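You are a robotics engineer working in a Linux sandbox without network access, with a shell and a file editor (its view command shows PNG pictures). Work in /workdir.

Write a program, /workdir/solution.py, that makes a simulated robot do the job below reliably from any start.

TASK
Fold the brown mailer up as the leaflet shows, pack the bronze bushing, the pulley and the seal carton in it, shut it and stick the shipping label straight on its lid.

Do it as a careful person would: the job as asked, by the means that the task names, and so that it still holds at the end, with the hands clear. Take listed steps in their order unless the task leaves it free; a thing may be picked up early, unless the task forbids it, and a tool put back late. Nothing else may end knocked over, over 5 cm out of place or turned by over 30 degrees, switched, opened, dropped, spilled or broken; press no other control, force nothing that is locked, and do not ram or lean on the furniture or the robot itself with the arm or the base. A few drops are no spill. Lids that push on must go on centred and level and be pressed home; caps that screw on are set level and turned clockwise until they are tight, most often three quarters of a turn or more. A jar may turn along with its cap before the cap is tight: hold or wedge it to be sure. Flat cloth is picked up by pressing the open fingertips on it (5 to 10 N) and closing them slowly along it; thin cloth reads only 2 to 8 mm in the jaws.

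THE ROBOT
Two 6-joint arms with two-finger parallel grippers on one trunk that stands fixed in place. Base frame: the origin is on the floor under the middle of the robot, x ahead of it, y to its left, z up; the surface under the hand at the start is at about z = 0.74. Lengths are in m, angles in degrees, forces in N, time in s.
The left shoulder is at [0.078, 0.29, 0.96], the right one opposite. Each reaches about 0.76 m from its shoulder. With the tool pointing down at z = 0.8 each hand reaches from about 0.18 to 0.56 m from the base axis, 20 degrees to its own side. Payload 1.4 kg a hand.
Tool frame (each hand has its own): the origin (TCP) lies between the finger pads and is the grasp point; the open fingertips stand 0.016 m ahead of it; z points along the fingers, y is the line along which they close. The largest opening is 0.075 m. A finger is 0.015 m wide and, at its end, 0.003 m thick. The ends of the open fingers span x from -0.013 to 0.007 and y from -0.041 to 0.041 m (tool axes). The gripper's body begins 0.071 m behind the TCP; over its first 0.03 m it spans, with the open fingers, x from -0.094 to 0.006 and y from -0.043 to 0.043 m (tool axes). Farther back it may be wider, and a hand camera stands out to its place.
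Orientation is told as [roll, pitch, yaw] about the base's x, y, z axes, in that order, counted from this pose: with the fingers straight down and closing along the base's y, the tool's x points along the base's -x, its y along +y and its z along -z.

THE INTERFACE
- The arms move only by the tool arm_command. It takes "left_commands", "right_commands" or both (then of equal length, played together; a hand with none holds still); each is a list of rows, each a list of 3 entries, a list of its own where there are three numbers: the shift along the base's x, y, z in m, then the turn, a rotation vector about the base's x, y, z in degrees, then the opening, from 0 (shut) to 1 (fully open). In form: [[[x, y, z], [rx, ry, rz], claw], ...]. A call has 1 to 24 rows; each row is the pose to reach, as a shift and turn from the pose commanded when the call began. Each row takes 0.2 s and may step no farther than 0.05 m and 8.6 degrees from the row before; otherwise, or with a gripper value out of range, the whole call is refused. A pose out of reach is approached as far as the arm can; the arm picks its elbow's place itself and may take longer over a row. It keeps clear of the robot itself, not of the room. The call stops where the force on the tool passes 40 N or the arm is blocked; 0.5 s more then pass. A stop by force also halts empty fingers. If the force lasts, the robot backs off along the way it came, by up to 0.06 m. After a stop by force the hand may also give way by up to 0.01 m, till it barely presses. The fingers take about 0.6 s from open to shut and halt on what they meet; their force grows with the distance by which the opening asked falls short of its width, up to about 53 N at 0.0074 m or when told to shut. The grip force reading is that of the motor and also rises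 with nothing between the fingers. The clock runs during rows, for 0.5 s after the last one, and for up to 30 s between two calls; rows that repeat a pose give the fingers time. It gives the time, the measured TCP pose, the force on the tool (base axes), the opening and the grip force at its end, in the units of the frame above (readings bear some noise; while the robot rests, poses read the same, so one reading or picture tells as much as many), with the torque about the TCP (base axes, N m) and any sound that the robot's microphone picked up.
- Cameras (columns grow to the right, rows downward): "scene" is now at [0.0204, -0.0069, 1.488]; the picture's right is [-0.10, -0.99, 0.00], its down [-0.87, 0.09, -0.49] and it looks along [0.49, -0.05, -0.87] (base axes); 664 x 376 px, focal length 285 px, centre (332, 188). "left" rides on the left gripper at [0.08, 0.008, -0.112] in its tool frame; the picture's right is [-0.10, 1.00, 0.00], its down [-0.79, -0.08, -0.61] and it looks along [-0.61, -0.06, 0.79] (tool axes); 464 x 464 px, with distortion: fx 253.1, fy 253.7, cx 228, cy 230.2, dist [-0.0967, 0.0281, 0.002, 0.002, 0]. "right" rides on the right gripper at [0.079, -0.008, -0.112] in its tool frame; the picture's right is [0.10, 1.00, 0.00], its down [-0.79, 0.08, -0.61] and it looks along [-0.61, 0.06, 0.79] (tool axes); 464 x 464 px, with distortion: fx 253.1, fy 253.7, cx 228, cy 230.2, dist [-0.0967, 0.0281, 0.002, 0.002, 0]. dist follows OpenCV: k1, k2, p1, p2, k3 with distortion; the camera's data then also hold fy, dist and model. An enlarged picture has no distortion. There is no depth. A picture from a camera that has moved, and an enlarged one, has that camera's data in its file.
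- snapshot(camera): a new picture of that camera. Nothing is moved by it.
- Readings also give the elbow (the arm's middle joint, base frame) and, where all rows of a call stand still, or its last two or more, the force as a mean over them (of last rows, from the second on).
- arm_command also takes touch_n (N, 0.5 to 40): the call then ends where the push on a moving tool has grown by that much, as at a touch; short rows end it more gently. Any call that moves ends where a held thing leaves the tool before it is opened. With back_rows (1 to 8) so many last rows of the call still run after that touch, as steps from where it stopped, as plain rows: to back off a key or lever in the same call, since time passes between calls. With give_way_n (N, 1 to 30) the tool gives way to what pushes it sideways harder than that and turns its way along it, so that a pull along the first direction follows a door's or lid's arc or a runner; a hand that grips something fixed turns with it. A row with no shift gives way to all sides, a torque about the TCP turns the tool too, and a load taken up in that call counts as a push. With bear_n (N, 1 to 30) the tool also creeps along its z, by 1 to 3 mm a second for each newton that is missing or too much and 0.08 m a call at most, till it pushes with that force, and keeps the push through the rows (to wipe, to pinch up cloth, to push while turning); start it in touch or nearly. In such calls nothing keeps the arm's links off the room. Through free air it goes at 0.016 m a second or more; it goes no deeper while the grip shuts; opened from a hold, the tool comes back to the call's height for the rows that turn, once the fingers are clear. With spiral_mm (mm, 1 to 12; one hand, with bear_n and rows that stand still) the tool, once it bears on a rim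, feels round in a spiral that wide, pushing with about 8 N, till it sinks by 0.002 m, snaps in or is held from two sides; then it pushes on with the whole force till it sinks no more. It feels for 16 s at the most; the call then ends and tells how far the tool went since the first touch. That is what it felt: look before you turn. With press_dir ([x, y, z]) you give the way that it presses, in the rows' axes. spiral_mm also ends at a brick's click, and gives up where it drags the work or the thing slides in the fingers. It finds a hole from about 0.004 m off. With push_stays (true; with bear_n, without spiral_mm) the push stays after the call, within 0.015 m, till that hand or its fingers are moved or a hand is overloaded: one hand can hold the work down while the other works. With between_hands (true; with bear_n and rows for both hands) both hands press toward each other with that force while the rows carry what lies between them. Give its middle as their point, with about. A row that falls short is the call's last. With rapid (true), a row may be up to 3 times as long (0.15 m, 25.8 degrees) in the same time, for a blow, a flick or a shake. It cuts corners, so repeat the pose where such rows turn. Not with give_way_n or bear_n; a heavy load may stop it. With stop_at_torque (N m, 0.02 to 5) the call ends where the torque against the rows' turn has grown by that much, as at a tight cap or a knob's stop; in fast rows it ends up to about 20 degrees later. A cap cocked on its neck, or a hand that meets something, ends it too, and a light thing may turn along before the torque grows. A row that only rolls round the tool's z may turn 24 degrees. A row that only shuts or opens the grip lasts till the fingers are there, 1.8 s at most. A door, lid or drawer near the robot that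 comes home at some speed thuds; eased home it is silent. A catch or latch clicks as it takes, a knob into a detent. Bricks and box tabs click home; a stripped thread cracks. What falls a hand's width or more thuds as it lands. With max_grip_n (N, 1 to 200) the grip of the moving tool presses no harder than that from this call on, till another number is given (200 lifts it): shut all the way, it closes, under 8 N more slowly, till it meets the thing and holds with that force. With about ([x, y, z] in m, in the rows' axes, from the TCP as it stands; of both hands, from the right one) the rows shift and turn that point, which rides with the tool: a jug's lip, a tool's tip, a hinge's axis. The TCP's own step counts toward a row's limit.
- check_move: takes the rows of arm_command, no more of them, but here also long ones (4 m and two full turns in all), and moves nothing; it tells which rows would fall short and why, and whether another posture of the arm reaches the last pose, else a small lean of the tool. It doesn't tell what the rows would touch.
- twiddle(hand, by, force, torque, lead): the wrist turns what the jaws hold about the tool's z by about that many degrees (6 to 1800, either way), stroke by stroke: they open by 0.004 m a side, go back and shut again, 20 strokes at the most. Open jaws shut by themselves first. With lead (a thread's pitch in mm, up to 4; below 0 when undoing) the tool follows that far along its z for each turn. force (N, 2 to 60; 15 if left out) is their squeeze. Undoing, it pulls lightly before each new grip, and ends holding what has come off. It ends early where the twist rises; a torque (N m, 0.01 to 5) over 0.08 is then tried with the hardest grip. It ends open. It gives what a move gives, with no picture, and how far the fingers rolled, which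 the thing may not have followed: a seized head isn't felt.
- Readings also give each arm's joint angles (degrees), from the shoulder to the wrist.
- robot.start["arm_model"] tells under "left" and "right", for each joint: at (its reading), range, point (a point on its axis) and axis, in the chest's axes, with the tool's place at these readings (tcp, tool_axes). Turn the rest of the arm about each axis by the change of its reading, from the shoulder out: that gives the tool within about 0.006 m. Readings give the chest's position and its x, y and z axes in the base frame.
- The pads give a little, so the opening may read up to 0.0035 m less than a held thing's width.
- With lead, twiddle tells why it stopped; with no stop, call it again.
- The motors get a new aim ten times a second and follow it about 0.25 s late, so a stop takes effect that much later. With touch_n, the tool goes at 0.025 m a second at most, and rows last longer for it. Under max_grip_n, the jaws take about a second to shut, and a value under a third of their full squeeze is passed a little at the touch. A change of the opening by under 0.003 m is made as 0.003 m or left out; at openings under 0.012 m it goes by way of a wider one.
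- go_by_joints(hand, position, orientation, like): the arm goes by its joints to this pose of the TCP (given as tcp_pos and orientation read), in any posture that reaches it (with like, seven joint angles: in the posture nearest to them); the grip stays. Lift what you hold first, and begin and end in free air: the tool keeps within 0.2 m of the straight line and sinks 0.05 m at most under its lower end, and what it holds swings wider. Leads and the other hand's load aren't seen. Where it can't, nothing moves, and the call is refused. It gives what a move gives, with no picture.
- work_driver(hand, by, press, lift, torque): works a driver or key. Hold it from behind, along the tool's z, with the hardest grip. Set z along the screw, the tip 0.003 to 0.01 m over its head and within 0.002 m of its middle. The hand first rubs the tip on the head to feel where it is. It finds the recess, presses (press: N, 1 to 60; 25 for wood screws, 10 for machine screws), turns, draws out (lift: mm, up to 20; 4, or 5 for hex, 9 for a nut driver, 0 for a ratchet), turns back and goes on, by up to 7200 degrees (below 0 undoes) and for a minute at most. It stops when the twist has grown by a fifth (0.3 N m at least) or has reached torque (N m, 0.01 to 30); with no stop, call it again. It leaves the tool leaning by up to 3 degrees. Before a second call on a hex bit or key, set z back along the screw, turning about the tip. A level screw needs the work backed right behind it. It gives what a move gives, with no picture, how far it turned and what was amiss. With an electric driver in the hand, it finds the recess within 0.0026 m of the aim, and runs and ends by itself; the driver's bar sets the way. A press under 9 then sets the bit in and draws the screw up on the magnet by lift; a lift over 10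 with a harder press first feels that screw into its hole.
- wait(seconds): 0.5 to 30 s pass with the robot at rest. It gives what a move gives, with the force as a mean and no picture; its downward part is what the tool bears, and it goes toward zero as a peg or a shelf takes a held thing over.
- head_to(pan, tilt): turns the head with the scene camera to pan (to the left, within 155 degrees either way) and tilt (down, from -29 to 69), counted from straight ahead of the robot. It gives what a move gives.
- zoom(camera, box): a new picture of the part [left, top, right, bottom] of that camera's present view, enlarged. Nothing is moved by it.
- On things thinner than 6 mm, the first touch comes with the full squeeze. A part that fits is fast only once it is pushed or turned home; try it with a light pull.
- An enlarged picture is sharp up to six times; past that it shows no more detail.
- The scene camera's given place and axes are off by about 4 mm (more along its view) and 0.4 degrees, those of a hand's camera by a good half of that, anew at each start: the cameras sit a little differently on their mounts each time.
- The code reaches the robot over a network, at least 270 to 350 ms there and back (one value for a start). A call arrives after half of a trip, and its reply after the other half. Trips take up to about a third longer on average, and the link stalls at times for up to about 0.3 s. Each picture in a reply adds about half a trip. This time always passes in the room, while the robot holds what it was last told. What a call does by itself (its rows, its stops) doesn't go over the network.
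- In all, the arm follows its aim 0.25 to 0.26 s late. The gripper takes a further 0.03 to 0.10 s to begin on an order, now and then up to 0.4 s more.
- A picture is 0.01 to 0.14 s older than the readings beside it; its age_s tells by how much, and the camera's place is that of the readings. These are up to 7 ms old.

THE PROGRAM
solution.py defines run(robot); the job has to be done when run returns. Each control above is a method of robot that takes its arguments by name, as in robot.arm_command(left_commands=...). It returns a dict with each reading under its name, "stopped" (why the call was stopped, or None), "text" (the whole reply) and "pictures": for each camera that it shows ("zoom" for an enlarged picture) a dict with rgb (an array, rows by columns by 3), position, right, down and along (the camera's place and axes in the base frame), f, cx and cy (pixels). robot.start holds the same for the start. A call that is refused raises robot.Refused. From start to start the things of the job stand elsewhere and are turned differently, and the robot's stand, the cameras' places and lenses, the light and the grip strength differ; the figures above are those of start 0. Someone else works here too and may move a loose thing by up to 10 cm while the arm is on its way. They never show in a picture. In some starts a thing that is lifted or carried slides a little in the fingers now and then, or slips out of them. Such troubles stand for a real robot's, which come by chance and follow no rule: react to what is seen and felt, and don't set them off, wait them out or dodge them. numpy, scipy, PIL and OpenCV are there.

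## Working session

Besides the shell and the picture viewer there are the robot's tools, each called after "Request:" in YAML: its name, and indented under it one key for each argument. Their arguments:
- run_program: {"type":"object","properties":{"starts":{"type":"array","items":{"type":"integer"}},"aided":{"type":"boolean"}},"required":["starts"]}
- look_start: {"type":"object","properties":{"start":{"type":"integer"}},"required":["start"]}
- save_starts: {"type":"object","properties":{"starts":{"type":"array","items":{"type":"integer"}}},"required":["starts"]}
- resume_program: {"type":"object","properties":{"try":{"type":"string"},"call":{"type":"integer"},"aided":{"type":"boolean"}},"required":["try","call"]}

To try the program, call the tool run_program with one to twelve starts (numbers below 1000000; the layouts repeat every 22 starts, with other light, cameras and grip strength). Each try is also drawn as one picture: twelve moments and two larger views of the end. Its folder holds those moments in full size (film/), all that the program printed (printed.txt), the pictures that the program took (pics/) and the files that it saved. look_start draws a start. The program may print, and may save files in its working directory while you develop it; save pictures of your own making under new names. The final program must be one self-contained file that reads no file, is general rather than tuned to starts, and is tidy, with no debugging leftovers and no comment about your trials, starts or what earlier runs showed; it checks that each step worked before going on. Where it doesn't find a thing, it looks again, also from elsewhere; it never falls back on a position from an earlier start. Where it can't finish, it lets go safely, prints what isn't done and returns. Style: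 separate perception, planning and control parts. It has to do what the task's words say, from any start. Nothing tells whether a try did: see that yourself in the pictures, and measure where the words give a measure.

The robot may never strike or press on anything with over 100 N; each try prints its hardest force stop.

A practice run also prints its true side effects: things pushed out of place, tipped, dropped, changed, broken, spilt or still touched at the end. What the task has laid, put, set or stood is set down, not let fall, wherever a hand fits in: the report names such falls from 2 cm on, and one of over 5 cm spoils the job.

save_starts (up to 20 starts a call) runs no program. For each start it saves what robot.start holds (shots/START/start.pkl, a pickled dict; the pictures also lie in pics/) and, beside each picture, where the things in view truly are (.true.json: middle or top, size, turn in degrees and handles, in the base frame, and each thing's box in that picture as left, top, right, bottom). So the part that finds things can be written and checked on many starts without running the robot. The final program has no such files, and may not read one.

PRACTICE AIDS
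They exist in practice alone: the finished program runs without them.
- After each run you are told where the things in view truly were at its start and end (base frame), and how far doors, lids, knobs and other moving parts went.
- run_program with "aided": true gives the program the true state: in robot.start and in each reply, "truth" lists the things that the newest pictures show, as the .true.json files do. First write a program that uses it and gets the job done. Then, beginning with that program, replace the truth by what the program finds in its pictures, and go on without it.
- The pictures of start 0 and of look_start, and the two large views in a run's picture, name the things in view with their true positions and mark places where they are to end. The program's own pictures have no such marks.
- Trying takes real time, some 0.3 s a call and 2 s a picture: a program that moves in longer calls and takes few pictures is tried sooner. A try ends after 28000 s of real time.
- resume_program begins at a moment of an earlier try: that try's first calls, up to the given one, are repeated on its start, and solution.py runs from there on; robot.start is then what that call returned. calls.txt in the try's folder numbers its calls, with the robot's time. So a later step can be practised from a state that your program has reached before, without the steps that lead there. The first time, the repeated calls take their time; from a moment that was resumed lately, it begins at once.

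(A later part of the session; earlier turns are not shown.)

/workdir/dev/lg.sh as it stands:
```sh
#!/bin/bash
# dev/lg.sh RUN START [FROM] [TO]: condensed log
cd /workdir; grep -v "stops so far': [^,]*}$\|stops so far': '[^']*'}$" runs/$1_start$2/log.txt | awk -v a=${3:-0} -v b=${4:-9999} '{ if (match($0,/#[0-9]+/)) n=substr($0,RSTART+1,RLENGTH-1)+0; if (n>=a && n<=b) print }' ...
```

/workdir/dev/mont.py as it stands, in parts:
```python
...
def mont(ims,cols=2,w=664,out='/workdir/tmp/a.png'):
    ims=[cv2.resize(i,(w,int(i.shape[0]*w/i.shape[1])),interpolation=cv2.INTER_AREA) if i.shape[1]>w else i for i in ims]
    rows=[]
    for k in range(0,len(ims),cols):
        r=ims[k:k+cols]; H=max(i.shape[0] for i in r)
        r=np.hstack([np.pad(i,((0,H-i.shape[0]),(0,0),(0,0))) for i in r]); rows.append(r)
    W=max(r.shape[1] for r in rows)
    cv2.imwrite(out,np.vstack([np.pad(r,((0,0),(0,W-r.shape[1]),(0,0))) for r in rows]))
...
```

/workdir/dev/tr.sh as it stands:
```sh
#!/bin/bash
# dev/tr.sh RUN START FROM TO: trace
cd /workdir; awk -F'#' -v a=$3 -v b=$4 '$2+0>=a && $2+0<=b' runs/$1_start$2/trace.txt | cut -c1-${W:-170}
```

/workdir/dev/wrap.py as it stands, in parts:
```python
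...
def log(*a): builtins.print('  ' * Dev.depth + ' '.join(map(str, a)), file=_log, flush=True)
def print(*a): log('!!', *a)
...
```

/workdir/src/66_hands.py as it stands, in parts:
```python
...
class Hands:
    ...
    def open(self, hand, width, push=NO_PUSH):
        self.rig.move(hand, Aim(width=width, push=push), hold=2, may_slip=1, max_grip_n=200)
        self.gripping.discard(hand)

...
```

```bash
cd /workdir && cat src/55_eyes.py src/40_things.py
```

```text
# ======================================================================================
# Perception in action: taking the pictures that the estimate needs
# ======================================================================================

HEAD_TILT = 56.0


class Eyes:
    def __init__(self, rig, belief):
        self.rig, self.belief = rig, belief
        self.overview = None

    def survey(self, pan=0.0, tilt=HEAD_TILT):
        self.rig.turn_head(pan, tilt)
        self.overview = self.rig.view("scene")
        return self.overview

    def view_of(self, points, margin):
        """An enlarged picture of the scene that holds some points and a margin round them."""
        camera = self.belief.camera(self.overview)[0]
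        pixels, border = camera.project(points), margin * camera.scale_at(points.mean(0))
        size = np.array([camera.width, camera.height])
        return self.rig.view("scene", np.r_[np.clip(pixels.min(0) - border, 0, size - 20), np.clip(pixels.max(0) + border, 20, size)])

    def fit_flat(self, view, start=None, reaches=(8, 5, 3, 2)):
        """Take a view of the flat blank into the estimate if its edges fit."""
        mean, cov, matches = fit_edges(self.belief, [view], start, reaches)
        if match_share(matches) < 0.6:
            return False
        self.belief.mean, self.belief.cov, self.belief.seen = mean, cov, mean[:ANGLES.stop].copy()
        return True

    def find_flat_blank(self):
        for pan, tilt in ((0, HEAD_TILT), (0, HEAD_TILT + 6), (12, HEAD_TILT), (-12, HEAD_TILT)):
            centre = search_flat_blank(self.belief, self.survey(pan, tilt))[1]
            view = self.view_of(np.array([[*centre, TABLE_Z]]), 0.27)
            self.belief.expect_place(0.02, 5, *search_flat_blank(self.belief, view)[1:])
            if self.fit_flat(view):
                self.belief.colours["scene"] = colours_round_blank(self.belief, view)
                self.belief.table = Table(self.belief, self.overview)
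                return
        raise Failure("the flat mailer was not found")

    def calibrate_with(self, hand):
        """Learn an arm's errors from its camera's view of the flat blank. Returns the colours seen, or None."""
        view = self.rig.view(hand)
        if self.fit_flat(view, align_hand_view(self.belief, view), (5, 3, 2)):
            return colours_round_blank(self.belief, view)
        return None

    def look(self, polish=True):
        """Bring the estimate of the mailer up to date."""
        belief = self.belief
        for crease, spread in zip(CREASES, belief.spread()[ANGLES] / DEG):
            if crease in belief.springy:
                belief.expect_fold(crease, max(spread, 5))
        for margin in (0.03, 0.13, 0.05):
            belief.expect_place(0.01, 3)
            view = self.view_of(np.vstack([corners_of(belief.mailer(state)) for state in (belief.mean, belief.seen)]), margin)
            search = ShapeSearch(belief, view)
            state = self.best_fit(search, polish)
            misfit = search.misfit(state)
            if misfit < 400 and search.camera.shows(search.camera.project(corners_of(belief.mailer(state))), 0).all():
                break
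            belief.mean[:ANGLES.stop] = state
            belief.expect({crease: None for crease in belief.springy})
        mailer = belief.mailer(state)
        if mailer.angles["lid"] > 25 and min(mailer.angles[side + " inner wall"] for side in HANDS) > 80:
            wings = {side + " lid wing": 92 for side in HANDS}
            state = np.r_[state[PLACEMENT], [*mailer.folded({**wings, **lid_seen(mailer, view, search.camera)}).angles.values()] * np.array(DEG)]
        belief.trust(state, 0.01, 3, 2)
        belief.seen = state
        if misfit > 4000:
            raise Failure("the mailer does not look as it should")

    def best_fit(self, search, polish):
        """The state that explains a view best, out of those that its silhouette and its edges suggest."""
        view, (best, second, *_) = search.view, search.candidates(self.belief.seen)

        def chosen(fits):
            return max(fits, key=lambda fit: search.fine_score(fit[0]) + 10 * fit[1])[0]

        fits = [self.fitted(view, best, 4), self.fitted(view, np.r_[best[PLACEMENT], self.belief.mean[ANGLES]], 6, (10, 7, 5, 3, 2))]
        if polish:
            fits += [self.fitted(view, search.polished(state), 1.5) for state, _ in fits] + [self.fitted(view, second, 4)]
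            fits += [self.fitted(view, search.ears_sought(chosen(fits)), 2)]
        return chosen(fits)

    def glance(self):
        """Bring the mailer's place up to date; hands may hide or bend parts of it."""
        belief = self.belief
        for margin in (0.03, 0.13):
            near = copy.deepcopy(belief)
            near.trust(belief.mean[:ANGLES.stop], 0.01, 3, 2)
            view = self.view_of(corners_of(belief.mailer()), margin)
            state = self.fitted(view, ShapeSearch(near, view).candidates(belief.seen)[0], 2)[0]
            moved = np.linalg.norm(state[:2] - belief.mean[:2])
            belief.mean[PLACEMENT] = belief.seen[PLACEMENT] = state[PLACEMENT]
            if moved < margin:
                return

    def fitted(self, view, state, folds, reaches=(5, 3, 2)):
        """A state of the mailer, refined by its edges, and how many more samples of them fit than do not."""
        near = copy.deepcopy(self.belief)
        near.trust(state, 0.003, 1, folds)
        mean, _, matches = fit_edges(near, [view], None, reaches)
        return mean[:ANGLES.stop], sum(2 * matched - seen for matched, seen in matches.values())

    def spot(self, name, near, reach=0.05):
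        """A close look at a thing that should be near a place."""
        view = self.view_of(near[None], reach + 0.06)
        sighting = find_thing(name, self.belief, view, near, reach)
        return facing_feeder(sighting, self.belief, view) if name == LABEL and near[2] > FEEDER_TOP - MM else sighting

    def find(self, name):
        """Seek a thing where it was, then all over the table, then also with the head turned."""
        belief = self.belief
        height, side = (FEEDER_TOP, -1) if name == LABEL else (TABLE_Z, 1)

        def guesses():
            if name in belief.things:
                yield belief.things[name].place, 0.4
            for pan in (0, 25 * side):
                if pan:
                    self.survey(pan)
                for y in (0.35 * side, 0.0, -0.35 * side):
                    zone = np.array([(belief.table.front + belief.table.back) / 2, y, height])
                    yield find_thing(name, belief, self.view_of(zone[None], 0.26), zone, 0.34).place, 0.6

        pose = self.overview
        sighting = next((found for near, least in guesses() if (found := self.spot(name, near)).quality > least), None)
        if self.overview is not pose:
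            self.survey()
        if sighting is None:
            raise Failure(f"the {name} was not found")
        belief.things[name] = sighting
        return sighting

    def sight_from(self, hand, name, near, reach):
        """A thing as a hand's camera sees it, or None."""
        sighting = find_thing(name, self.belief, self.rig.view(hand), near, reach)
        return sighting if sighting.quality > 0.5 else None


def rings(*layers):
    return MM * np.array([(radius * cos(a), radius * sin(a), z) for radius, z in layers for a in range(0, 360, 20)])


def block(x, y, z):
    return MM * np.array([(a * x, b * y, c * z) for a in (-0.5, 0.5) for b in (-0.5, 0.5) for c in (0, 1)])


CARTON, PULLEY, BUSHING, LABEL = "seal carton", "pulley", "bronze bushing", "shipping label"
PARTS = (CARTON, PULLEY, BUSHING)
SHAPES = {
    CARTON: block(50, 40, 17),
    PULLEY: rings((21, 0), (21, 17)),
    BUSHING: rings((19.5, 0), (19.5, 3), (15, 18)),
    LABEL: block(76, 70, 0),
}
FEEDER_TOP = TABLE_Z + 0.075
FEEDER_MIDDLE = np.array([0.0, 0.048, 0.0])  # from the middle of the label that it offers


class Sighting(NamedTuple):
    """The middle of a thing's foot, its yaw, and how well the picture shows it there (1 at best)."""
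    place: np.ndarray
    yaw: float
    quality: float

    def at(self, offset):
        return self.place + np.array(offset) @ turn(UP, self.yaw).T


def thing_evidence(name, view, colours, scale):
    """A picture that is 1 where the colour is that of a thing and -1 where it is not."""
    warmth, light = view.warmth - colours.warmth, view.light - colours.light
    neutral = np.minimum((-0.2 - warmth) / 0.06, (warmth + 0.65) / 0.1)
    if name == BUSHING:
        margin = (warmth + 1.5 * (view.yellow - colours.yellow) - 0.25) / 0.15
    elif name == CARTON:
        margin = (-0.6 - warmth) / 0.15
    elif name == PULLEY:
        margin = np.minimum(neutral, np.clip((light + 1.0) / 0.4, -0.2, 1))
    else:
        side = 2 * int(4 * MM * scale) + 1
        margin = cv2.morphologyEx(np.minimum(neutral, (light + 0.3) / 0.15), cv2.MORPH_CLOSE, np.ones((side, side)))
    return np.clip(margin, -1, 1).astype(np.float32)


def top_view(image, camera, xs, ys, height):
    """A picture's values over a level grid, 0 where it has none."""
    grid = np.stack(np.meshgrid(xs, ys, [height], indexing="ij"), -1)[:, :, 0]
    pixels = camera.project(grid)
    return (read(image, pixels) * camera.shows(pixels, 1)).astype(np.float32)


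def find_thing(name, belief, view, near, reach):
    """The best sighting of a thing within some reach of a place."""
    camera, shape = belief.camera(view)[0], SHAPES[name]
    evidence = thing_evidence(name, view, belief.colours[view.name], camera.scale_at(near))
    cell, inner, outer = 2.5 * MM, 0.8 * shape[:, 1].max(), np.linalg.norm(shape[:, :2], axis=1).max()
    steps = np.arange(-int(1.6 * outer / cell), int(1.6 * outer / cell) + 1) * cell
    radii = np.hypot(*np.meshgrid(steps, steps))
    disc, ring = radii < inner, (radii > 1.25 * outer) & (radii < 1.6 * outer)
    steps = np.arange(-reach - 2 * outer, reach + 2 * outer, cell)
    top = top_view(evidence, camera, near[0] + steps, near[1] + steps, near[2] + shape[:, 2].mean())
    scores = cv2.filter2D(top, -1, disc / disc.sum() - ring / ring.sum())
    scores[np.hypot(*np.meshgrid(steps, steps)) > reach] = -2
    start = near[:2] + steps[list(np.unravel_index(scores.argmax(), scores.shape))]

    def covered(pose, growth=1.0):
        points = Sighting(np.r_[pose[:2], near[2]], pose[2], 0).at(shape * [growth, growth, 1])
        hull = cv2.convexHull(np.round(16 * camera.project(points)).astype(np.int32))
        return cv2.fillConvexPoly(np.zeros(evidence.shape, np.uint8), hull, 1, shift=4) > 0

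    def refined(pose):
        best = evidence[covered(pose)].sum()
        for size in (4, 2, 1, 2, 0.5, 1, 0.5):
            for move in size * np.vstack([np.diag([MM, MM, 1.5]), -np.diag([MM, MM, 1.5])]):
                while (score := evidence[covered(pose + move)].sum()) > best:
                    pose, best = pose + move, score
        return best, pose

    rough = max((np.r_[start, yaw] for yaw in range(-90, 90, 15)), key=lambda pose: evidence[covered(pose)].sum())
    best, pose = max(refined(rough), refined(rough + [0, 0, 90]), key=lambda fit: fit[0])
    around = evidence[covered(pose, 1.6) & ~covered(pose, 1.2)]
    quality = best / max(covered(pose).sum(), 1) - np.maximum(around, 0).sum() / max(len(around), 1)
    return Sighting(np.r_[pose[:2], near[2]], pose[2], float(quality))


def facing_feeder(label, belief, view):
    """The sighting of the label on its feeder, turned so that its Y points into the feeder's dark body."""
    camera = belief.camera(view)[0]

    def warmth_behind(option):
        return read(view.warmth, camera.project(option.at([(x, 0.085, 0) for x in (-0.03, 0, 0.03)]))).mean()

    return min((label, label._replace(yaw=wrap(label.yaw + 180))), key=warmth_behind)


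class Table:
    """Where the table's top is free: from its front edge to what stands at its back."""

    XS, YS = np.arange(0.15, 0.95, 0.005), np.arange(-0.7, 0.7, 0.005)

    def __init__(self, belief, view):
        camera, colours = belief.camera(view)[0], belief.colours[view.name]
        warm, bright = view.warmth > colours.warmth - 0.24, view.light > colours.light - 0.28
        wood, paper, bare = (
            top_view(mask.astype(np.float32), camera, self.XS, self.YS, TABLE_Z) > 0.5
            for mask in (warm, bright & ~warm, warm & ~bright)
        )
        self.front = self.XS[np.argmax(wood[:, np.abs(self.YS) < 0.45].mean(1) > 0.75)] + 0.01
        leaflet = (paper[:, np.abs(self.YS) < 0.4].sum(1) > 30) & (self.XS > self.front + 0.3)
        self.back = self.XS[np.argmax(leaflet)] if leaflet.any() else self.front + 0.45
        self.bare = cv2.blur(bare.astype(np.float32), (17, 17))

    def is_bare(self, place):
        return self.bare[np.searchsorted(self.XS, place[0]), np.searchsorted(self.YS, place[1])] > 0.9
```

```bash
cd /workdir && ls runs/109_start4/pics | tail -22; cat dev/mont.py; grep -n "def sight_from\|sight_from" dev/wrap.py; sed -n '/sight_from/,+8p' dev/wrap.py | head -30; grep -n "hand " runs/109_start4/log.txt | head
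```

```text
060_zoom.json
060_zoom.png
061_zoom.json
061_zoom.png
062_zoom.json
062_zoom.png
066_left.json
066_left.png
076_zoom.json
076_zoom.png
077_zoom.json
077_zoom.png
081_left.json
081_left.png
091_zoom.json
091_zoom.png
092_zoom.json
092_zoom.png
096_left.json
096_left.png
105_zoom.json
105_zoom.png
import sys,pickle,cv2,numpy as np,glob
def lastrun(): return sorted(glob.glob('/workdir/runs/*'),key=lambda s:int(s.split('/')[-1].split('_')[0]))[-1]
def mont(ims,cols=2,w=664,out='/workdir/tmp/a.png'):
    ims=[cv2.resize(i,(w,int(i.shape[0]*w/i.shape[1])),interpolation=cv2.INTER_AREA) if i.shape[1]>w else i for i in ims]
    rows=[]
    for k in range(0,len(ims),cols):
        r=ims[k:k+cols]; H=max(i.shape[0] for i in r)
        r=np.hstack([np.pad(i,((0,H-i.shape[0]),(0,0),(0,0))) for i in r]); rows.append(r)
    W=max(r.shape[1] for r in rows)
    cv2.imwrite(out,np.vstack([np.pad(r,((0,0),(0,W-r.shape[1]),(0,0))) for r in rows]))
if __name__=='__main__':
    a=sys.argv[1:]; cols=int(a[0]); w=int(a[1]); run=lastrun()
    if len(a)>3: run=(glob.glob('/workdir/runs/%s'%a[3])+glob.glob('/workdir/runs/%s_*'%a[3]))[0]
    fs=sorted(f for f in glob.glob(run+'/pics/*.png') if not f.split('/')[-1].startswith('000'))
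    idx=eval('list(np.r_[%s])'%a[2]) if len(a)>2 and a[2]!='all' else range(len(fs))
    ims=[]
    for i in idx:
        if i>=len(fs): continue
        im=cv2.imread(fs[i]); cv2.putText(im,str(i),(5,30),0,1,(0,255,255),2); ims.append(im)
    print(run,len(fs)); mont(ims,cols,w)
86:wrapped(Eyes, 'spot', lambda s, r, a, t: _thing(a[0], r, 'spot')); wrapped(Eyes, 'sight_from', lambda s, r, a, t: _thing(a[1], r, 'hand'))
wrapped(Eyes, 'spot', lambda s, r, a, t: _thing(a[0], r, 'spot')); wrapped(Eyes, 'sight_from', lambda s, r, a, t: _thing(a[1], r, 'hand'))
wrapped(Eyes, 'calibrate_with', lambda s, r, a, t: r is None and log('#%d calibration view unfit' % Dev.n))
wrapped(Eyes, 'find_flat_blank', lambda s, r, a, t: log('table %.3f %.3f' % (s.belief.table.front, s.belief.table.back), where()))
_room = require_room
def require_room(hand, cost, *a):
    if cost > getattr(Dev, 'tell', 15): log('cost', hand, '%.0f' % cost, inspect_name())
    _room(hand, cost, *a)
_best = best_option
def best_option(options):
13:  #52 hand pulley p24 (614,345,-80) q0.87 true (605,334,748,37) tilt 0
20:  #64 hand pulley p27 (612,345,-39) q0.84 true (605,334,748,37) tilt 0
27:  #76 hand pulley p30 (613,346,-72) q0.86 true (605,334,748,37) tilt 0
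```

```bash
cd /workdir && grep -h "pulley\|carton\|bushing" runs/109_start4/log.txt | head -12| cut -c1-150; grep -h "pulley" runs/109_start15/log.txt | head -5| cut -c1-150; python3 - <<'E'
import sys; sys.path.insert(0,'dev'); from mont import *
ims=[cv2.imread(f) for f in ['runs/109_start4/pics/066_left.png',sorted(glob.glob('runs/109_start15/pics/*left.png'))[-1]]]
mont(ims,2,464)
E
python3 - <<'E'
import re,glob,numpy as np
# all hand/spot sightings errors
for f in sorted(glob.glob('runs/10[79]_*/log.txt')):
    last={}; out=[]
    for l in open(f):
        m=re.search(r'#(\d+) (hand|spot) (pulley|seal carton|bronze bushing) p\d+ \((-?\d+),(-?\d+),-?\d+\) q(\S+) true \((-?\d+),(-?\d+)',l)
        if not m: continue
        e=np.array([int(m[4])-int(m[7]),int(m[5])-int(m[8])])
        if m[2]=='spot': last[m[3]]=e
        else: out.append('%s(%s,%s) s%s h%s'%(m[3][-3:],m[7],m[8],last.get(m[3]),e))
    print(f.split('/')[1],' '.join(out).replace('  ',' ').replace('[ ','['))
E
```

```text
#43 spot seal carton p17 (311,543,85) q0.87 true (317,540,748,86) tilt 0
#45 spot pulley p19 (599,336,22) q0.94 true (605,334,748,37) tilt 0
#47 spot bronze bushing p21 (410,392,34) q0.92 true (416,391,749,8) tilt 0
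#48 > setting the pulley aside
  #49 spot pulley p23 (600,336,-63) q0.94 true (605,334,748,37) tilt 0
  #52 hand pulley p24 (614,345,-80) q0.87 true (605,334,748,37) tilt 0
!! Trouble with setting the pulley aside: the pulley has been moved
#60 > setting the pulley aside
  #61 spot pulley p26 (599,336,-42) q0.94 true (605,334,748,37) tilt 0
  #64 hand pulley p27 (612,345,-39) q0.84 true (605,334,748,37) tilt 0
!! Trouble with setting the pulley aside: the pulley has been moved
#72 > setting the pulley aside
#47 spot pulley p19 (743,273,52) q0.92 true (745,274,748,18) tilt 0
#50 > setting the pulley aside
  #51 spot pulley p23 (743,273,-54) q0.92 true (745,274,748,18) tilt 0
  #53 hand pulley p24 NONE true (745,274,748,18) tilt 0
!! Trouble with setting the pulley aside: the pulley has been moved
107_start10 ton(572,316) s[-7 2] h[-6 3] ley(456,389) s[-6 2] h[-8 4] ton(370,528) s[-6 3] h[-9 6] ley(431,593) s[-7 3] h[-7 5] ing(465,484) s[-7 2] h[-6 6]
107_start12 ley(430,250) s[2 0] h[1 5] ing(378,181) s[1 0] h[2 2] ton(493,110) s[2 -1] h[3 3]
107_start16 ley(417,299) s[-1 1] h[-3 2] ton(623,241) s[0 -1] h[-5 3] ing(496,224) s[-2 0] h[0 4] ton(360,595) s[-1 3] h[-7 4] ley(322,515) s[0 2] h[-4 4] ing(410,533) s[0 1] h[-3 4] ing(390,303) s[-1 0] h[0 2]
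107_start19 ton(691,348) s[-2 3] h[-4 8] ing(366,439) s[-3 1] h[-1 5]
107_start3 ton(418,375) s[-8 3] h[-7 6] ley(503,249) s[-8 3] h[-5 6] ley(501,249) s[-7 3] h[-6 8]
107_start5 ton(604,357) s[9 1] h[8 6] ton(270,548) s[9 3] h[4 7] ley(457,446) s[10 3] h[7 6] ing(293,471) s[9 3] h[7 7]
107_start6 ley(624,361) s[3 3] h[3 5] ing(336,260) s[2 2] h[3 2] ton(437,252) s[2 2] h[3 3]
107_start8 ley(330,369) s[3 0] h[2 2] ton(436,342) s[3 -2] h[2 -1] ing(482,263) s[2 -3] h[4 1] ton(341,533) s[3 0] h[2 1] ley(267,578) s[4 2] h[0 3] ing(400,596) s[4 -1] h[2 2]
109_start1 ing(402,443) s[-8 4] h[-7 6] ley(413,337) s[-5 6] h[-6 7] ton(616,275) s[-4 6] h[-2 6] ton(492,515) s[-7 6] h[-8 7] ley(432,588) s[-8 6] h[-7 7] ing(373,529) s[-8 3] h[-8 6]
109_start10 ton(572,316) s[-7 2] h[-6 2] ley(456,389) s[-8 2] h[-8 4] ton(370,531) s[-7 3] h[-9 6] ley(431,594) s[-7 3] h[-8 5] ing(465,484) s[-7 2] h[-7 5]
109_start11 ing(516,287) s[-4 2] h[-2 4] ton(586,190) s[-2 3] h[0 2] ton(359,593) s[-5 1] h[-10  5] ley(554,414) s[-4 3] h[-4 5] ing(325,520) s[-5 -1] h[-7 2]
109_start12 ley(430,250) s[2 1] h[1 4] ing(378,181) s[1 0] h[2 2] ton(493,110) s[3 -1] h[3 2] ton(499,485) s[1 -1] h[1 5] ley(320,518) s[1 0] h[-1 4] ing(409,532) s[0 -1] h[0 5]
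109_start15 
109_start16 ley(417,299) s[-2 1] h[-3 2] ton(623,241) s[-1 -1] h[-5 3] ing(496,224) s[-2 0] h[0 4] ton(359,597) s[0 2] h[-7 4] ley(323,516) s[-1 2] h[-4 3] ing(411,530) s[-1 1] h[-3 4]
109_start18 ton(561,281) s[8 -4] h[7 1] ing(427,408) s[8 -4] h[8 1] ton(359,535) s[10 -2] h[8 3] ley(530,365) s[9 -4] h[7 2] ing(415,594) s[10 -3] h[8 3]
109_start19 ton(691,348) s[-2 3] h[-5 7] ing(366,439) s[-3 1] h[-2 5] ton(320,533) s[-4 2] h[-3 5] ley(501,417) s[-2 3] h[-2 6] ley(498,416) s[-2 3] h[-2 6] ing(382,589) s[-4 1] h[-3 6]
109_start21 ton(312,337) s[-2 1] h[-12  3] ley(532,158) s[-1 2] h[-4 -1] ing(506,258) s[-2 3] h[-4 6]
109_start3 ton(418,375) s[-8 3] h[-8 6] ley(503,249) s[-8 3] h[-7 8] ton(314,543) s[-8 4] h[-11 11] ley(402,527) s[-8 5] h[-8 10] ing(548,393) s[-9 2] h[-6 8]
109_start4 ley(605,334) s[-5 2] h[9 11] ley(605,334) s[-6 2] h[7 11] ley(605,334) s[-5 2] h[8 12]
109_start6 ley(624,361) s[3 3] h[3 5] ing(336,260) s[2 2] h[3 3] ton(437,252) s[2 2] h[3 3] ton(479,502) s[3 4] h[2 6] ley(316,531) s[3 5] h[1 6] ing(399,530) s[3 3] h[3 4]
```

View /workdir/tmp/a.png

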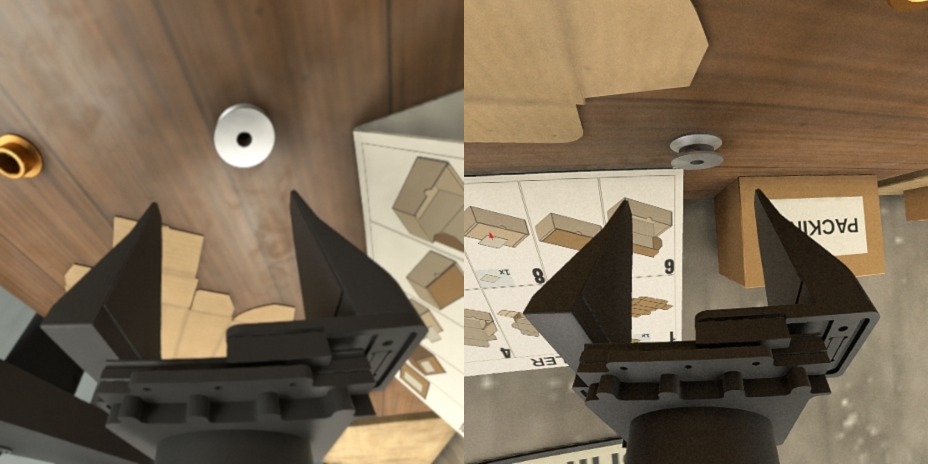

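```bash
cd /workdir && dev/lg.sh 109 21 140 207 | cut -c1-200; W=200 dev/tr.sh 109 21 168 186; echo; dev/lg.sh 109 10 815 890 | cut -c1-200; dev/tr.sh 109 10 862 882
```

```text
#151 look p46 1s (394,47,-59) d(-0,2,1)  
#151 == folding the front and back walls (286 s)
#151 > the tuck flap
  pinch left [  0. 214.] z [0.34, 0.0, -0.94] tilt 52 cost 3.3
#164 look p48 1s (382,44,-60) d(0,1,0) tf=22 
#164 > the front wall
  pinch left [-40. -52.] z [0.17, -0.0, -0.98] tilt 52 cost 2.2
!! Trouble with the front wall: the finger missed the flap's edge
#178 look p50 2s (382,44,-60) d(-0,1,0)  
#178 > the front wall
  pinch left [-40. -52.] z [0.17, 0.0, -0.98] tilt 52 cost 2.2
!! Trouble with the front wall: the finger missed the flap's edge
#193 look p52 2s (381,43,-60) d(0,2,0)  
#193 > the front wall
  pinch left [-40. -52.] z [0.17, 0.0, -0.98] tilt 52 cost 2.2
!! Trouble with the front wall: the finger missed the flap's edge
#207 look p54 2s (381,43,-60) d(-0,2,0)  
FAILED the front wall did not come right
calls 207 real 420 s
#168 l [-44 -87 6] lag[4 4 -5] F[2 3 30] w74  
#169 l [-45 -99 4] lag[5 15 -3] F[1 -2 30] w38  
#170 l [-42 -88 10] lag[2 5 -9] F[-1 0 8] w53  
#171 l [-53 -91 84] lag[2 1 1] F[1 1 -1] w53  
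#172 l [-453 123 219] lag[-1 1 1] F[0 -0 -2] w0  
#175 r [410 -384 224] lag[-1 3 -4] F[1 1 -1] w0  
#179 l [-49 -83 48] lag[1 1 -0] F[0 1 2] w75  
#181 l [-42 -82 11] lag[2 -1 -5] F[-1 1 7] w75  
#182 l [-42 -83 11] lag[2 -0 -5] F[-3 2 7] w75  
#183 l [-44 -87 6] lag[4 4 -5] F[-0 4 29] w74  
#184 l [-45 -97 4] lag[5 14 -4] F[-0 -1 29] w41  
#185 l [-41 -89 11] lag[1 6 -10] F[-2 -1 7] w56 (381,43,-60) 
#186 l [-52 -91 84] lag[1 0 1] F[-0 1 -2] w56  

#815 look p129 2s (407,34,-90) d(-4,1,0) tf=67 
#818 == shutting the lid (2222 s)
#818 > the lid
  plan left z [0.34, 0.16, -0.93] x [-0.9, 0.1, -0.3] cost 3.7
#848 look p134 2s (408,33,-93) d(-5,1,0) l=92 tf=88 
#848 == sticking the label on (2317 s)
label at yaw -93 [0, 52, 1] take lean 45 cost 0.4
label at yaw -68 [0, 52, 1] take lean 45 cost 0.4
#848 > taking the label
  label at yaw -93 [0, 52, 1] take lean 45 cost 0.4
  #867 spot shipping label p137 (573,-242,-105) q-0.83 true (243,-491,933,160) tilt 92
#868 look p138 3s (408,33,-93) d(-5,1,0)  
#870 glance p139 1s (408,33,-93) d(-8,1,2)  
#881 EXTRA {'right hand out of reach, approached as far as the arm can': 'row 11 (row 11: the arm would meet the other arm; short by 0.005 m and 0.0 degrees)'}
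FAILED right hand out of reach, approached as far as the arm can: row 11 (row 11: the arm would meet the other arm; short by 0.005 m and 0.0 degrees)
calls 881 real 2440 s
#862 r [254 151 96] lag[-2 2 5] F[-0 -0 -2] w0  
#863 r [252 153 114] lag[-2 1 5] F[-0 1 -3] w0  
#864 r [248 150 151] lag[-2 3 5] F[0 -1 -4] w0  
#866 r [541 -116 219] lag[-0 -1 1] F[0 -0 -1] w0  
#869 r [-13 -8 158] lag[6 -2 -7] F[0 -1 1] w0  
#871 r [-3 -11 120] lag[-4 2 4] F[-1 -1 1] w0  
#872 r [-7 -10 108] lag[-0 0 1] F[0 0 1] w0  
#873 r [-8 -9 101] lag[1 -1 0] F[-0 -1 1] w0  
#874 r [-5 -14 84] lag[-2 -1 3] F[0 -0 2] w0  
#875 r [-7 -17 74] lag[-0 -3 -2] F[0 0 3] w0 (408,34,-93) 
#876 l [12 20 135] lag[-2 0 1] F[-3 -5 -1] w0  
#877 l [14 22 73] lag[-2 2 1] F[0 1 2] w0  
#878 l [14 22 67] lag[-2 1 -1] F[-0 -1 10] w0  
#879 r [-7 -16 75] lag[-0 -3 2] F[-2 2 -2] w0  
#880 r [-1 -19 74] lag[-6 -1 3] F[0 2 -2] w12  
#881 r [9 -50 100] lag[1 1 2] F[-4 -0 -2] w12  
```

```bash
cd /workdir && cat src/50_rig.py; sed -n '/^class Pinch/,/^def back_wall_touches/p' src/6[04]*.py
```

```text
# ======================================================================================
# Control: moving the fingertips to true poses with soft arms
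# ======================================================================================

NO_PUSH = np.zeros(3)
ROWS_PER_CALL = 24


class Stopped(Failure):
    """The robot ended a move early."""


def row_of(stop):
    """The number of the row in which a call was stopped."""
    found = re.search(r"row (\d+)", stop)
    return int(found[1]) if found else 1


class Aim(NamedTuple):
    """A waypoint of the fingertips' middle. What is None stays as it was; a push must be repeated."""
    tip: np.ndarray = None
    axes: np.ndarray = None
    width: float = None
    push: np.ndarray = NO_PUSH


def raised(aim, height):
    return aim._replace(tip=aim.tip + height * UP)


def drawn_back(aim, distance):
    return aim._replace(tip=aim.tip - distance * aim.axes[:, 2])


class Row(NamedTuple):
    """One step of an arm: the joint readings wanted and the command that brings them about."""
    wanted: np.ndarray
    command: np.ndarray
    width: float
    push: np.ndarray
    sliding: np.ndarray  # which way each joint last slid, -1 to 1


class Arm:
    def __init__(self, hand, belief, reply):
        self.hand, self.chain, self.belief = hand, CHAINS[hand], belief
        self.read(reply)
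        self.row = Row(self.joints, self.joints, min(self.width, JAW_SPAN), NO_PUSH, np.zeros(6))
        self.adrift = False  # whether a stop has left the robot's command to this arm uncertain

    def read(self, reply):
        self.joints = np.delete(reply[self.hand + "_joint angles"], 2) * DEG
        self.width = reply[self.hand + "_gripper_width"]
        self.force = np.array(reply[self.hand + "_contact_force"])

    def stay_here(self):
        self.row = Row(self.joints, self.joints, self.row.width, NO_PUSH, np.zeros(6))
        self.adrift = True

    def errors(self, joints, push):
        """True joint angles less those read, while the fingertips push with a force."""
        bending = self.belief.mean[FLEX[self.hand]] * self.chain.push_torques(joints, push)
        return self.belief.joint_errors(self.hand, joints) - bending

    def pose_at(self, joints, push=NO_PUSH):
        tip, axes = self.chain.tip(joints + self.errors(joints, push))
        return tip + self.belief.mean[BASE_SHIFT[self.hand]], axes

    def pose(self):
        """Where the fingertips are."""
        return self.pose_at(self.joints, self.row.push)

    def aim(self):
        """Where the fingertips were last sent."""
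        return Aim(*self.pose_at(self.row.wanted, self.row.push), self.row.width, self.row.push)

    def postures(self, tips, axes):
        """About the joint readings for many poses at once."""
        return self.chain.solve(tips - self.belief.mean[BASE_SHIFT[self.hand]], axes) - self.belief.mean[OFFSETS[self.hand]]

    def poses(self, joints):
        """About the fingertips' poses for many joint readings at once."""
        tips, axes = self.chain.tips(joints + self.belief.mean[OFFSETS[self.hand]])
        return tips + self.belief.mean[BASE_SHIFT[self.hand]], axes

    def joints_for(self, tip, axes, push=NO_PUSH):
        """The joint readings at which the fingertips truly have a pose, or None."""
        true = self.chain.solve(tip - self.belief.mean[BASE_SHIFT[self.hand]], axes)
        if np.isnan(true).any():
            return None
        joints = true - self.errors(true - self.errors(true, push), push)
        return joints if self.chain.margin(joints) > 0 else None

    def balls(self, joints=None, width=None):
        """The room that the arm takes up, now or at other readings."""
        joints, width = self.joints if joints is None else joints, self.width if width is None else width
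        return self.chain.balls(joints + self.errors(joints, NO_PUSH), width) + np.r_[self.belief.mean[BASE_SHIFT[self.hand]], 0]

    def row_after(self, last, wanted, width, push):
        sliding = np.clip(last.sliding + (wanted - last.wanted) / (0.25 * DEG), -1, 1)
        command = wanted + sliding * self.chain.friction(wanted) + self.chain.push_torques(wanted, push) / SERVO_STIFFNESS
        return Row(wanted, command, width, push, sliding)

    def line(self, last, start, end, count):
        """Rows along a straight line between two aims."""
        rows, swing = [], log_rot(end.axes @ start.axes.T)
        for share in np.arange(1, count + 1) / count:
            tip, push = start.tip + share * (end.tip - start.tip), start.push + share * (end.push - start.push)
            wanted = self.joints_for(tip, exp_rot(share * swing) @ start.axes, push)
            if wanted is None:
                raise Failure(f"the {self.hand} hand cannot reach {np.round(tip, 3)}")
            last = self.row_after(last, wanted, start.width + share * (end.width - start.width), push)
            rows.append(last)
        return rows

    def sweep(self, last, wanted, width):
        """Rows along a straight line of the joints."""
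        first, count = last, int(np.abs(wanted - last.wanted).max() / (6 * DEG)) + 1
        rows = []
        for share in np.arange(1, count + 1) / count:
            last = self.row_after(last, first.wanted + share * (wanted - first.wanted), width, NO_PUSH)
            rows.append(last)
        return rows

    def miss(self):
        """From the fingertips to their aim, along the tool's axes."""
        tip, axes = self.pose()
        return (self.aim().tip - tip) @ axes

    def correction(self):
        """A row that takes out, with the wrist, what the sticking of the joints has left across the tool."""
        row, change = self.row, np.zeros(6)
        slopes = self.chain.tip_slopes(self.joints)[3:5] @ self.pose()[1][:, :2]
        change[3:5] = np.linalg.solve(slopes @ slopes.T + 1e-4 * np.eye(2), slopes @ self.miss()[:2])
        moved = np.abs(change) > 0.15 * DEG
        onward = moved & (change * row.sliding > 0)
        command = np.where(onward, row.command + change, row.command)
        command = np.where(moved & ~onward, self.joints + change + np.sign(change) * self.chain.friction(self.joints), command)
        return row._replace(command=command, sliding=np.where(moved, np.sign(change), row.sliding))

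    def step_between(self, first, second):
        """The shift and turn (degrees) of the commanded TCP from one row to another."""
        (start, start_axes), (end, end_axes) = (self.chain.forward(row.command)[:2] for row in (first, second))
        return end - start, log_rot(end_axes @ start_axes.T) / DEG


class Rig:
    """The robot's controls, in true poses."""

    def __init__(self, robot, belief):
        self.robot = robot
        self.arms = {hand: Arm(hand, belief, robot.start) for hand in HANDS}
        self.clicks = 0

    def call(self, control, **arguments):
        try:
            reply = getattr(self.robot, control)(**arguments)
        except self.robot.Refused as refusal:
            raise Stopped(str(refusal))
        for arm in self.arms.values():
            arm.read(reply)
        self.clicks += "click" in str(reply.get("heard"))
        return reply

    def play(self, rows, hold=0, may_slip=0, **options):
        """Run rows for one or both hands, then rest for some more."""
        count = max(map(len, rows.values())) + hold
        rows = {hand: self.led(hand_rows + hand_rows[-1:] * (count - len(hand_rows))) for hand, hand_rows in rows.items()}
        steps = self.shortened([self.arms[hand] for hand in rows], zip(*rows.values()))
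        while steps:
            part, steps = steps[:ROWS_PER_CALL], steps[ROWS_PER_CALL:]
            done = [[self.arms[hand].row for hand in rows]] + part
            reply = self.send(dict(zip(rows, zip(*part))), options)
            trouble = reply["stopped"] or next((f"{key}: {reply[key]}" for key in reply if "reach" in key), None)
            if trouble:
                number = min(row_of(trouble), len(part))
                left = dict(zip(rows, map(list, zip(*done[number:] + steps))))
                left = {hand: left.get(hand, [arm.row]) for hand, arm in self.arms.items()}
                for hand, row in zip(rows, done[number - 1]):
                    self.arms[hand].row = row
                for arm in self.arms.values() if reply["stopped"] else ():
                    arm.stay_here()
                if may_slip and "held thing left" in trouble:
                    return self.play(left, 1, may_slip - 1, **options)
                raise Stopped(trouble)
        return reply

    def send(self, rows, options):
        commands = {
            hand + "_commands": [
                [*(v.tolist() for v in self.arms[hand].step_between(self.arms[hand].row, row)), float(np.clip(row.width / JAW_SPAN, 0, 1))]
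                for row in hand_rows
            ]
            for hand, hand_rows in rows.items()
        }
        reply = self.call("arm_command", **commands, **options)
        for hand, hand_rows in rows.items():
            self.arms[hand].row = hand_rows[-1]
        return reply

    @staticmethod
    def led(rows):
        """The same rows with the slow wrist joints commanded a little early."""
        return [a._replace(command=a.command + WRIST_DELAY * (b.wanted - a.wanted)) for a, b in zip(rows, rows[1:] + rows[-1:])]

    @staticmethod
    def shortened(arms, steps):
        """The same steps, with those divided that are longer than the robot allows."""
        result, last = [], [arm.row for arm in arms]
        for step in steps:
            sizes = [arm.step_between(a, b) for arm, a, b in zip(arms, last, step)]
            count = 1 + int(max(max(np.linalg.norm(shift) / 0.046, np.linalg.norm(swing) / 8.0) for shift, swing in sizes))
            for share in np.arange(1, count + 1) / count:
                result.append([b._replace(command=a.command + share * (b.command - a.command)) for a, b in zip(last, step)])
            last = step
        return result

    def move_together(self, paths, step=20 * MM, spin=5.0, hold=0, **options):
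        """Lead the hands through equally many aims, in straight lines of at most step and spin a row."""
        starts = {hand: self.arms[hand].aim() for hand in paths}
        rows = {hand: [self.arms[hand].row] for hand in paths}
        for aims in zip(*paths.values()):
            ends, count = {}, 1
            for (hand, start), aim in zip(starts.items(), aims):
                end = ends[hand] = Aim(*(old if new is None else new for old, new in zip(start, aim)))
                count = max(count, np.linalg.norm(end.tip - start.tip) / step, np.linalg.norm(end.push - start.push) / 4,
                            np.linalg.norm(log_rot(end.axes @ start.axes.T)) / DEG / spin)
            for hand in paths:
                rows[hand] += self.arms[hand].line(rows[hand][-1], starts[hand], ends[hand], int(np.ceil(count - 0.01)))
            starts = ends
        return self.play({hand: rows[hand][1:] for hand in paths}, hold, **options)

    def move(self, hand, *aims, **options):
        return self.move_together({hand: aims}, **options)

    def approach(self, hand, aim):
        """Go to an aim next to something, slowly at the last, and settle there."""
        way = aim.tip - self.arms[hand].aim().tip
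        if np.linalg.norm(way) > 0.02:
            self.move(hand, aim._replace(tip=aim.tip - 0.015 * unit(way)))
        self.move(hand, aim, step=5 * MM, hold=2)
        self.settle(hand)

    def swing(self, routes, hold=0):
        """Take hands through free air by way of far-off aims, joint by joint."""
        rows = {}
        for hand, aims in routes.items():
            arm = self.arms[hand]
            rows[hand] = [arm.row]
            for aim in aims:
                wanted, last = arm.joints_for(aim.tip, aim.axes), rows[hand][-1]
                if wanted is None:
                    raise Failure(f"the {hand} hand cannot reach {np.round(aim.tip, 3)}")
                rows[hand] += [last] + arm.sweep(last, wanted, last.width if aim.width is None else aim.width)
        self.play({hand: hand_rows[2:] for hand, hand_rows in rows.items()}, hold)

    def settle(self, *hands, within=1.2 * MM, tries=3):
        """Work hands that hang free closer to their aims."""
        for _ in range(tries):
            arms = [self.arms[hand] for hand in hands]
            rows = {arm.hand: [arm.correction()] for arm in arms if np.linalg.norm(arm.miss()[:2]) > within}
            if not rows:
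                return
            self.play(rows, hold=1)

    def view(self, name, box=None):
        """A new picture of a camera, or of a part of its field."""
        if box is None:
            picture = self.robot.snapshot(camera=name)["pictures"][name]
        else:
            picture = self.robot.zoom(camera=name, box=[int(round(side)) for side in box])["pictures"]["zoom"]
        return View(name, picture, {hand: arm.joints for hand, arm in self.arms.items()},
                    {hand: arm.width for hand, arm in self.arms.items()})

    def turn_head(self, pan, tilt):
        self.call("head_to", pan=pan, tilt=tilt)

    def wait(self, seconds):
        self.call("wait", seconds=seconds)

    def resync(self, hand):
        """After a stop, make the robot's command to a free arm agree with the arm's readings again."""
        reply, arm = self.call("wait", seconds=0.5), self.arms[hand]
        arm.stay_here()
        self.call("go_by_joints", hand=hand, position=list(reply[hand + "_tcp_pos"]),
                  orientation=list(reply[hand + "_orientation"]), like=list(reply[hand + "_joint angles"]))
        arm.adrift = False
class Pinch(NamedTuple):
    """One finger stands on a crease, the other takes the flat flap's edge and lifts it as the tool tilts."""
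    hinge: np.ndarray
    outward: np.ndarray
    length: float
    axes: np.ndarray
    tilt: float

    def aim(self, tilt, width, shift=NO_PUSH, push=NO_PUSH):
        rotation = turn(np.cross(self.outward, UP), tilt)
        return Aim(self.hinge + shift + rotation @ self.outward * width / 2, rotation @ self.axes, width, push)

    def hovering(self):
        return drawn_back(self.aim(0, JAW_SPAN, -0.007 * self.outward), 0.045)

    def leaving(self):
        return self.aim(25, self.length, 0.06 * UP)._replace(width=None)


PINCH_FORCE = 22.0
PINCHES = {  # spots on the crease, the way to the flap's edge, the flap's length
    "tuck flap": ([(-30, 214.2), (0, 214.2), (30, 214.2)], (0, 1), 57.6),
    "front wall": ([(-40, -51.7), (40, -51.7)], (0, -1), 62.9),
    "left inner wall": ([(-163, -28), (-163, 28)], (-1, 0), 62.6),
    "right inner wall": ([(163, -28), (163, 28)], (1, 0), 62.6),
}


def plan_pinch(planner, mailer, crease):
    """The hand and the pinch with which a flat flap is best bent up."""
    spots, outward, length = PINCHES[crease]
    outward = mailer.way(*outward, 0)
    along, options = np.cross(outward, UP), []
    for tilt, hand in itertools.product((36, 44, 52), HANDS):
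        ways = list(itertools.product(spots, (-1, 1), range(-30, 46, 10)))
        pinches = [Pinch(mailer.at(*spot, 2.8), outward, length * MM, leaning(side * along, lean, side * along), tilt) for spot, side, lean in ways]
        cost, number = planner.choose(
            hand, [[pinch.hovering()] + [pinch.aim(a, pinch.length + 4 * MM, 4 * MM * UP, -PINCH_FORCE * UP) for a in (-3, 20, tilt)] for pinch in pinches],
            [[mailer.folded({crease: a})] for a in (0, 0, 17, tilt - 3)], planner.idle(other(hand)),
            np.array([(way[2] / 30) ** 2 + 2000 * max(planner.belief.table.front + 0.015 - pinch.hinge[0], 0) for way, pinch in zip(ways, pinches)]),
        )
        options.append((cost + (52 - tilt) / 6, hand, pinches[number]))
    return best_option(options)


def best_option(options):
    """The hand and the plan of the cheapest of some options."""
    cost, hand, plan = min(options, key=lambda option: option[0])
    require_room(hand, cost)
    return hand, plan


def back_wall_touches(mailer):
```

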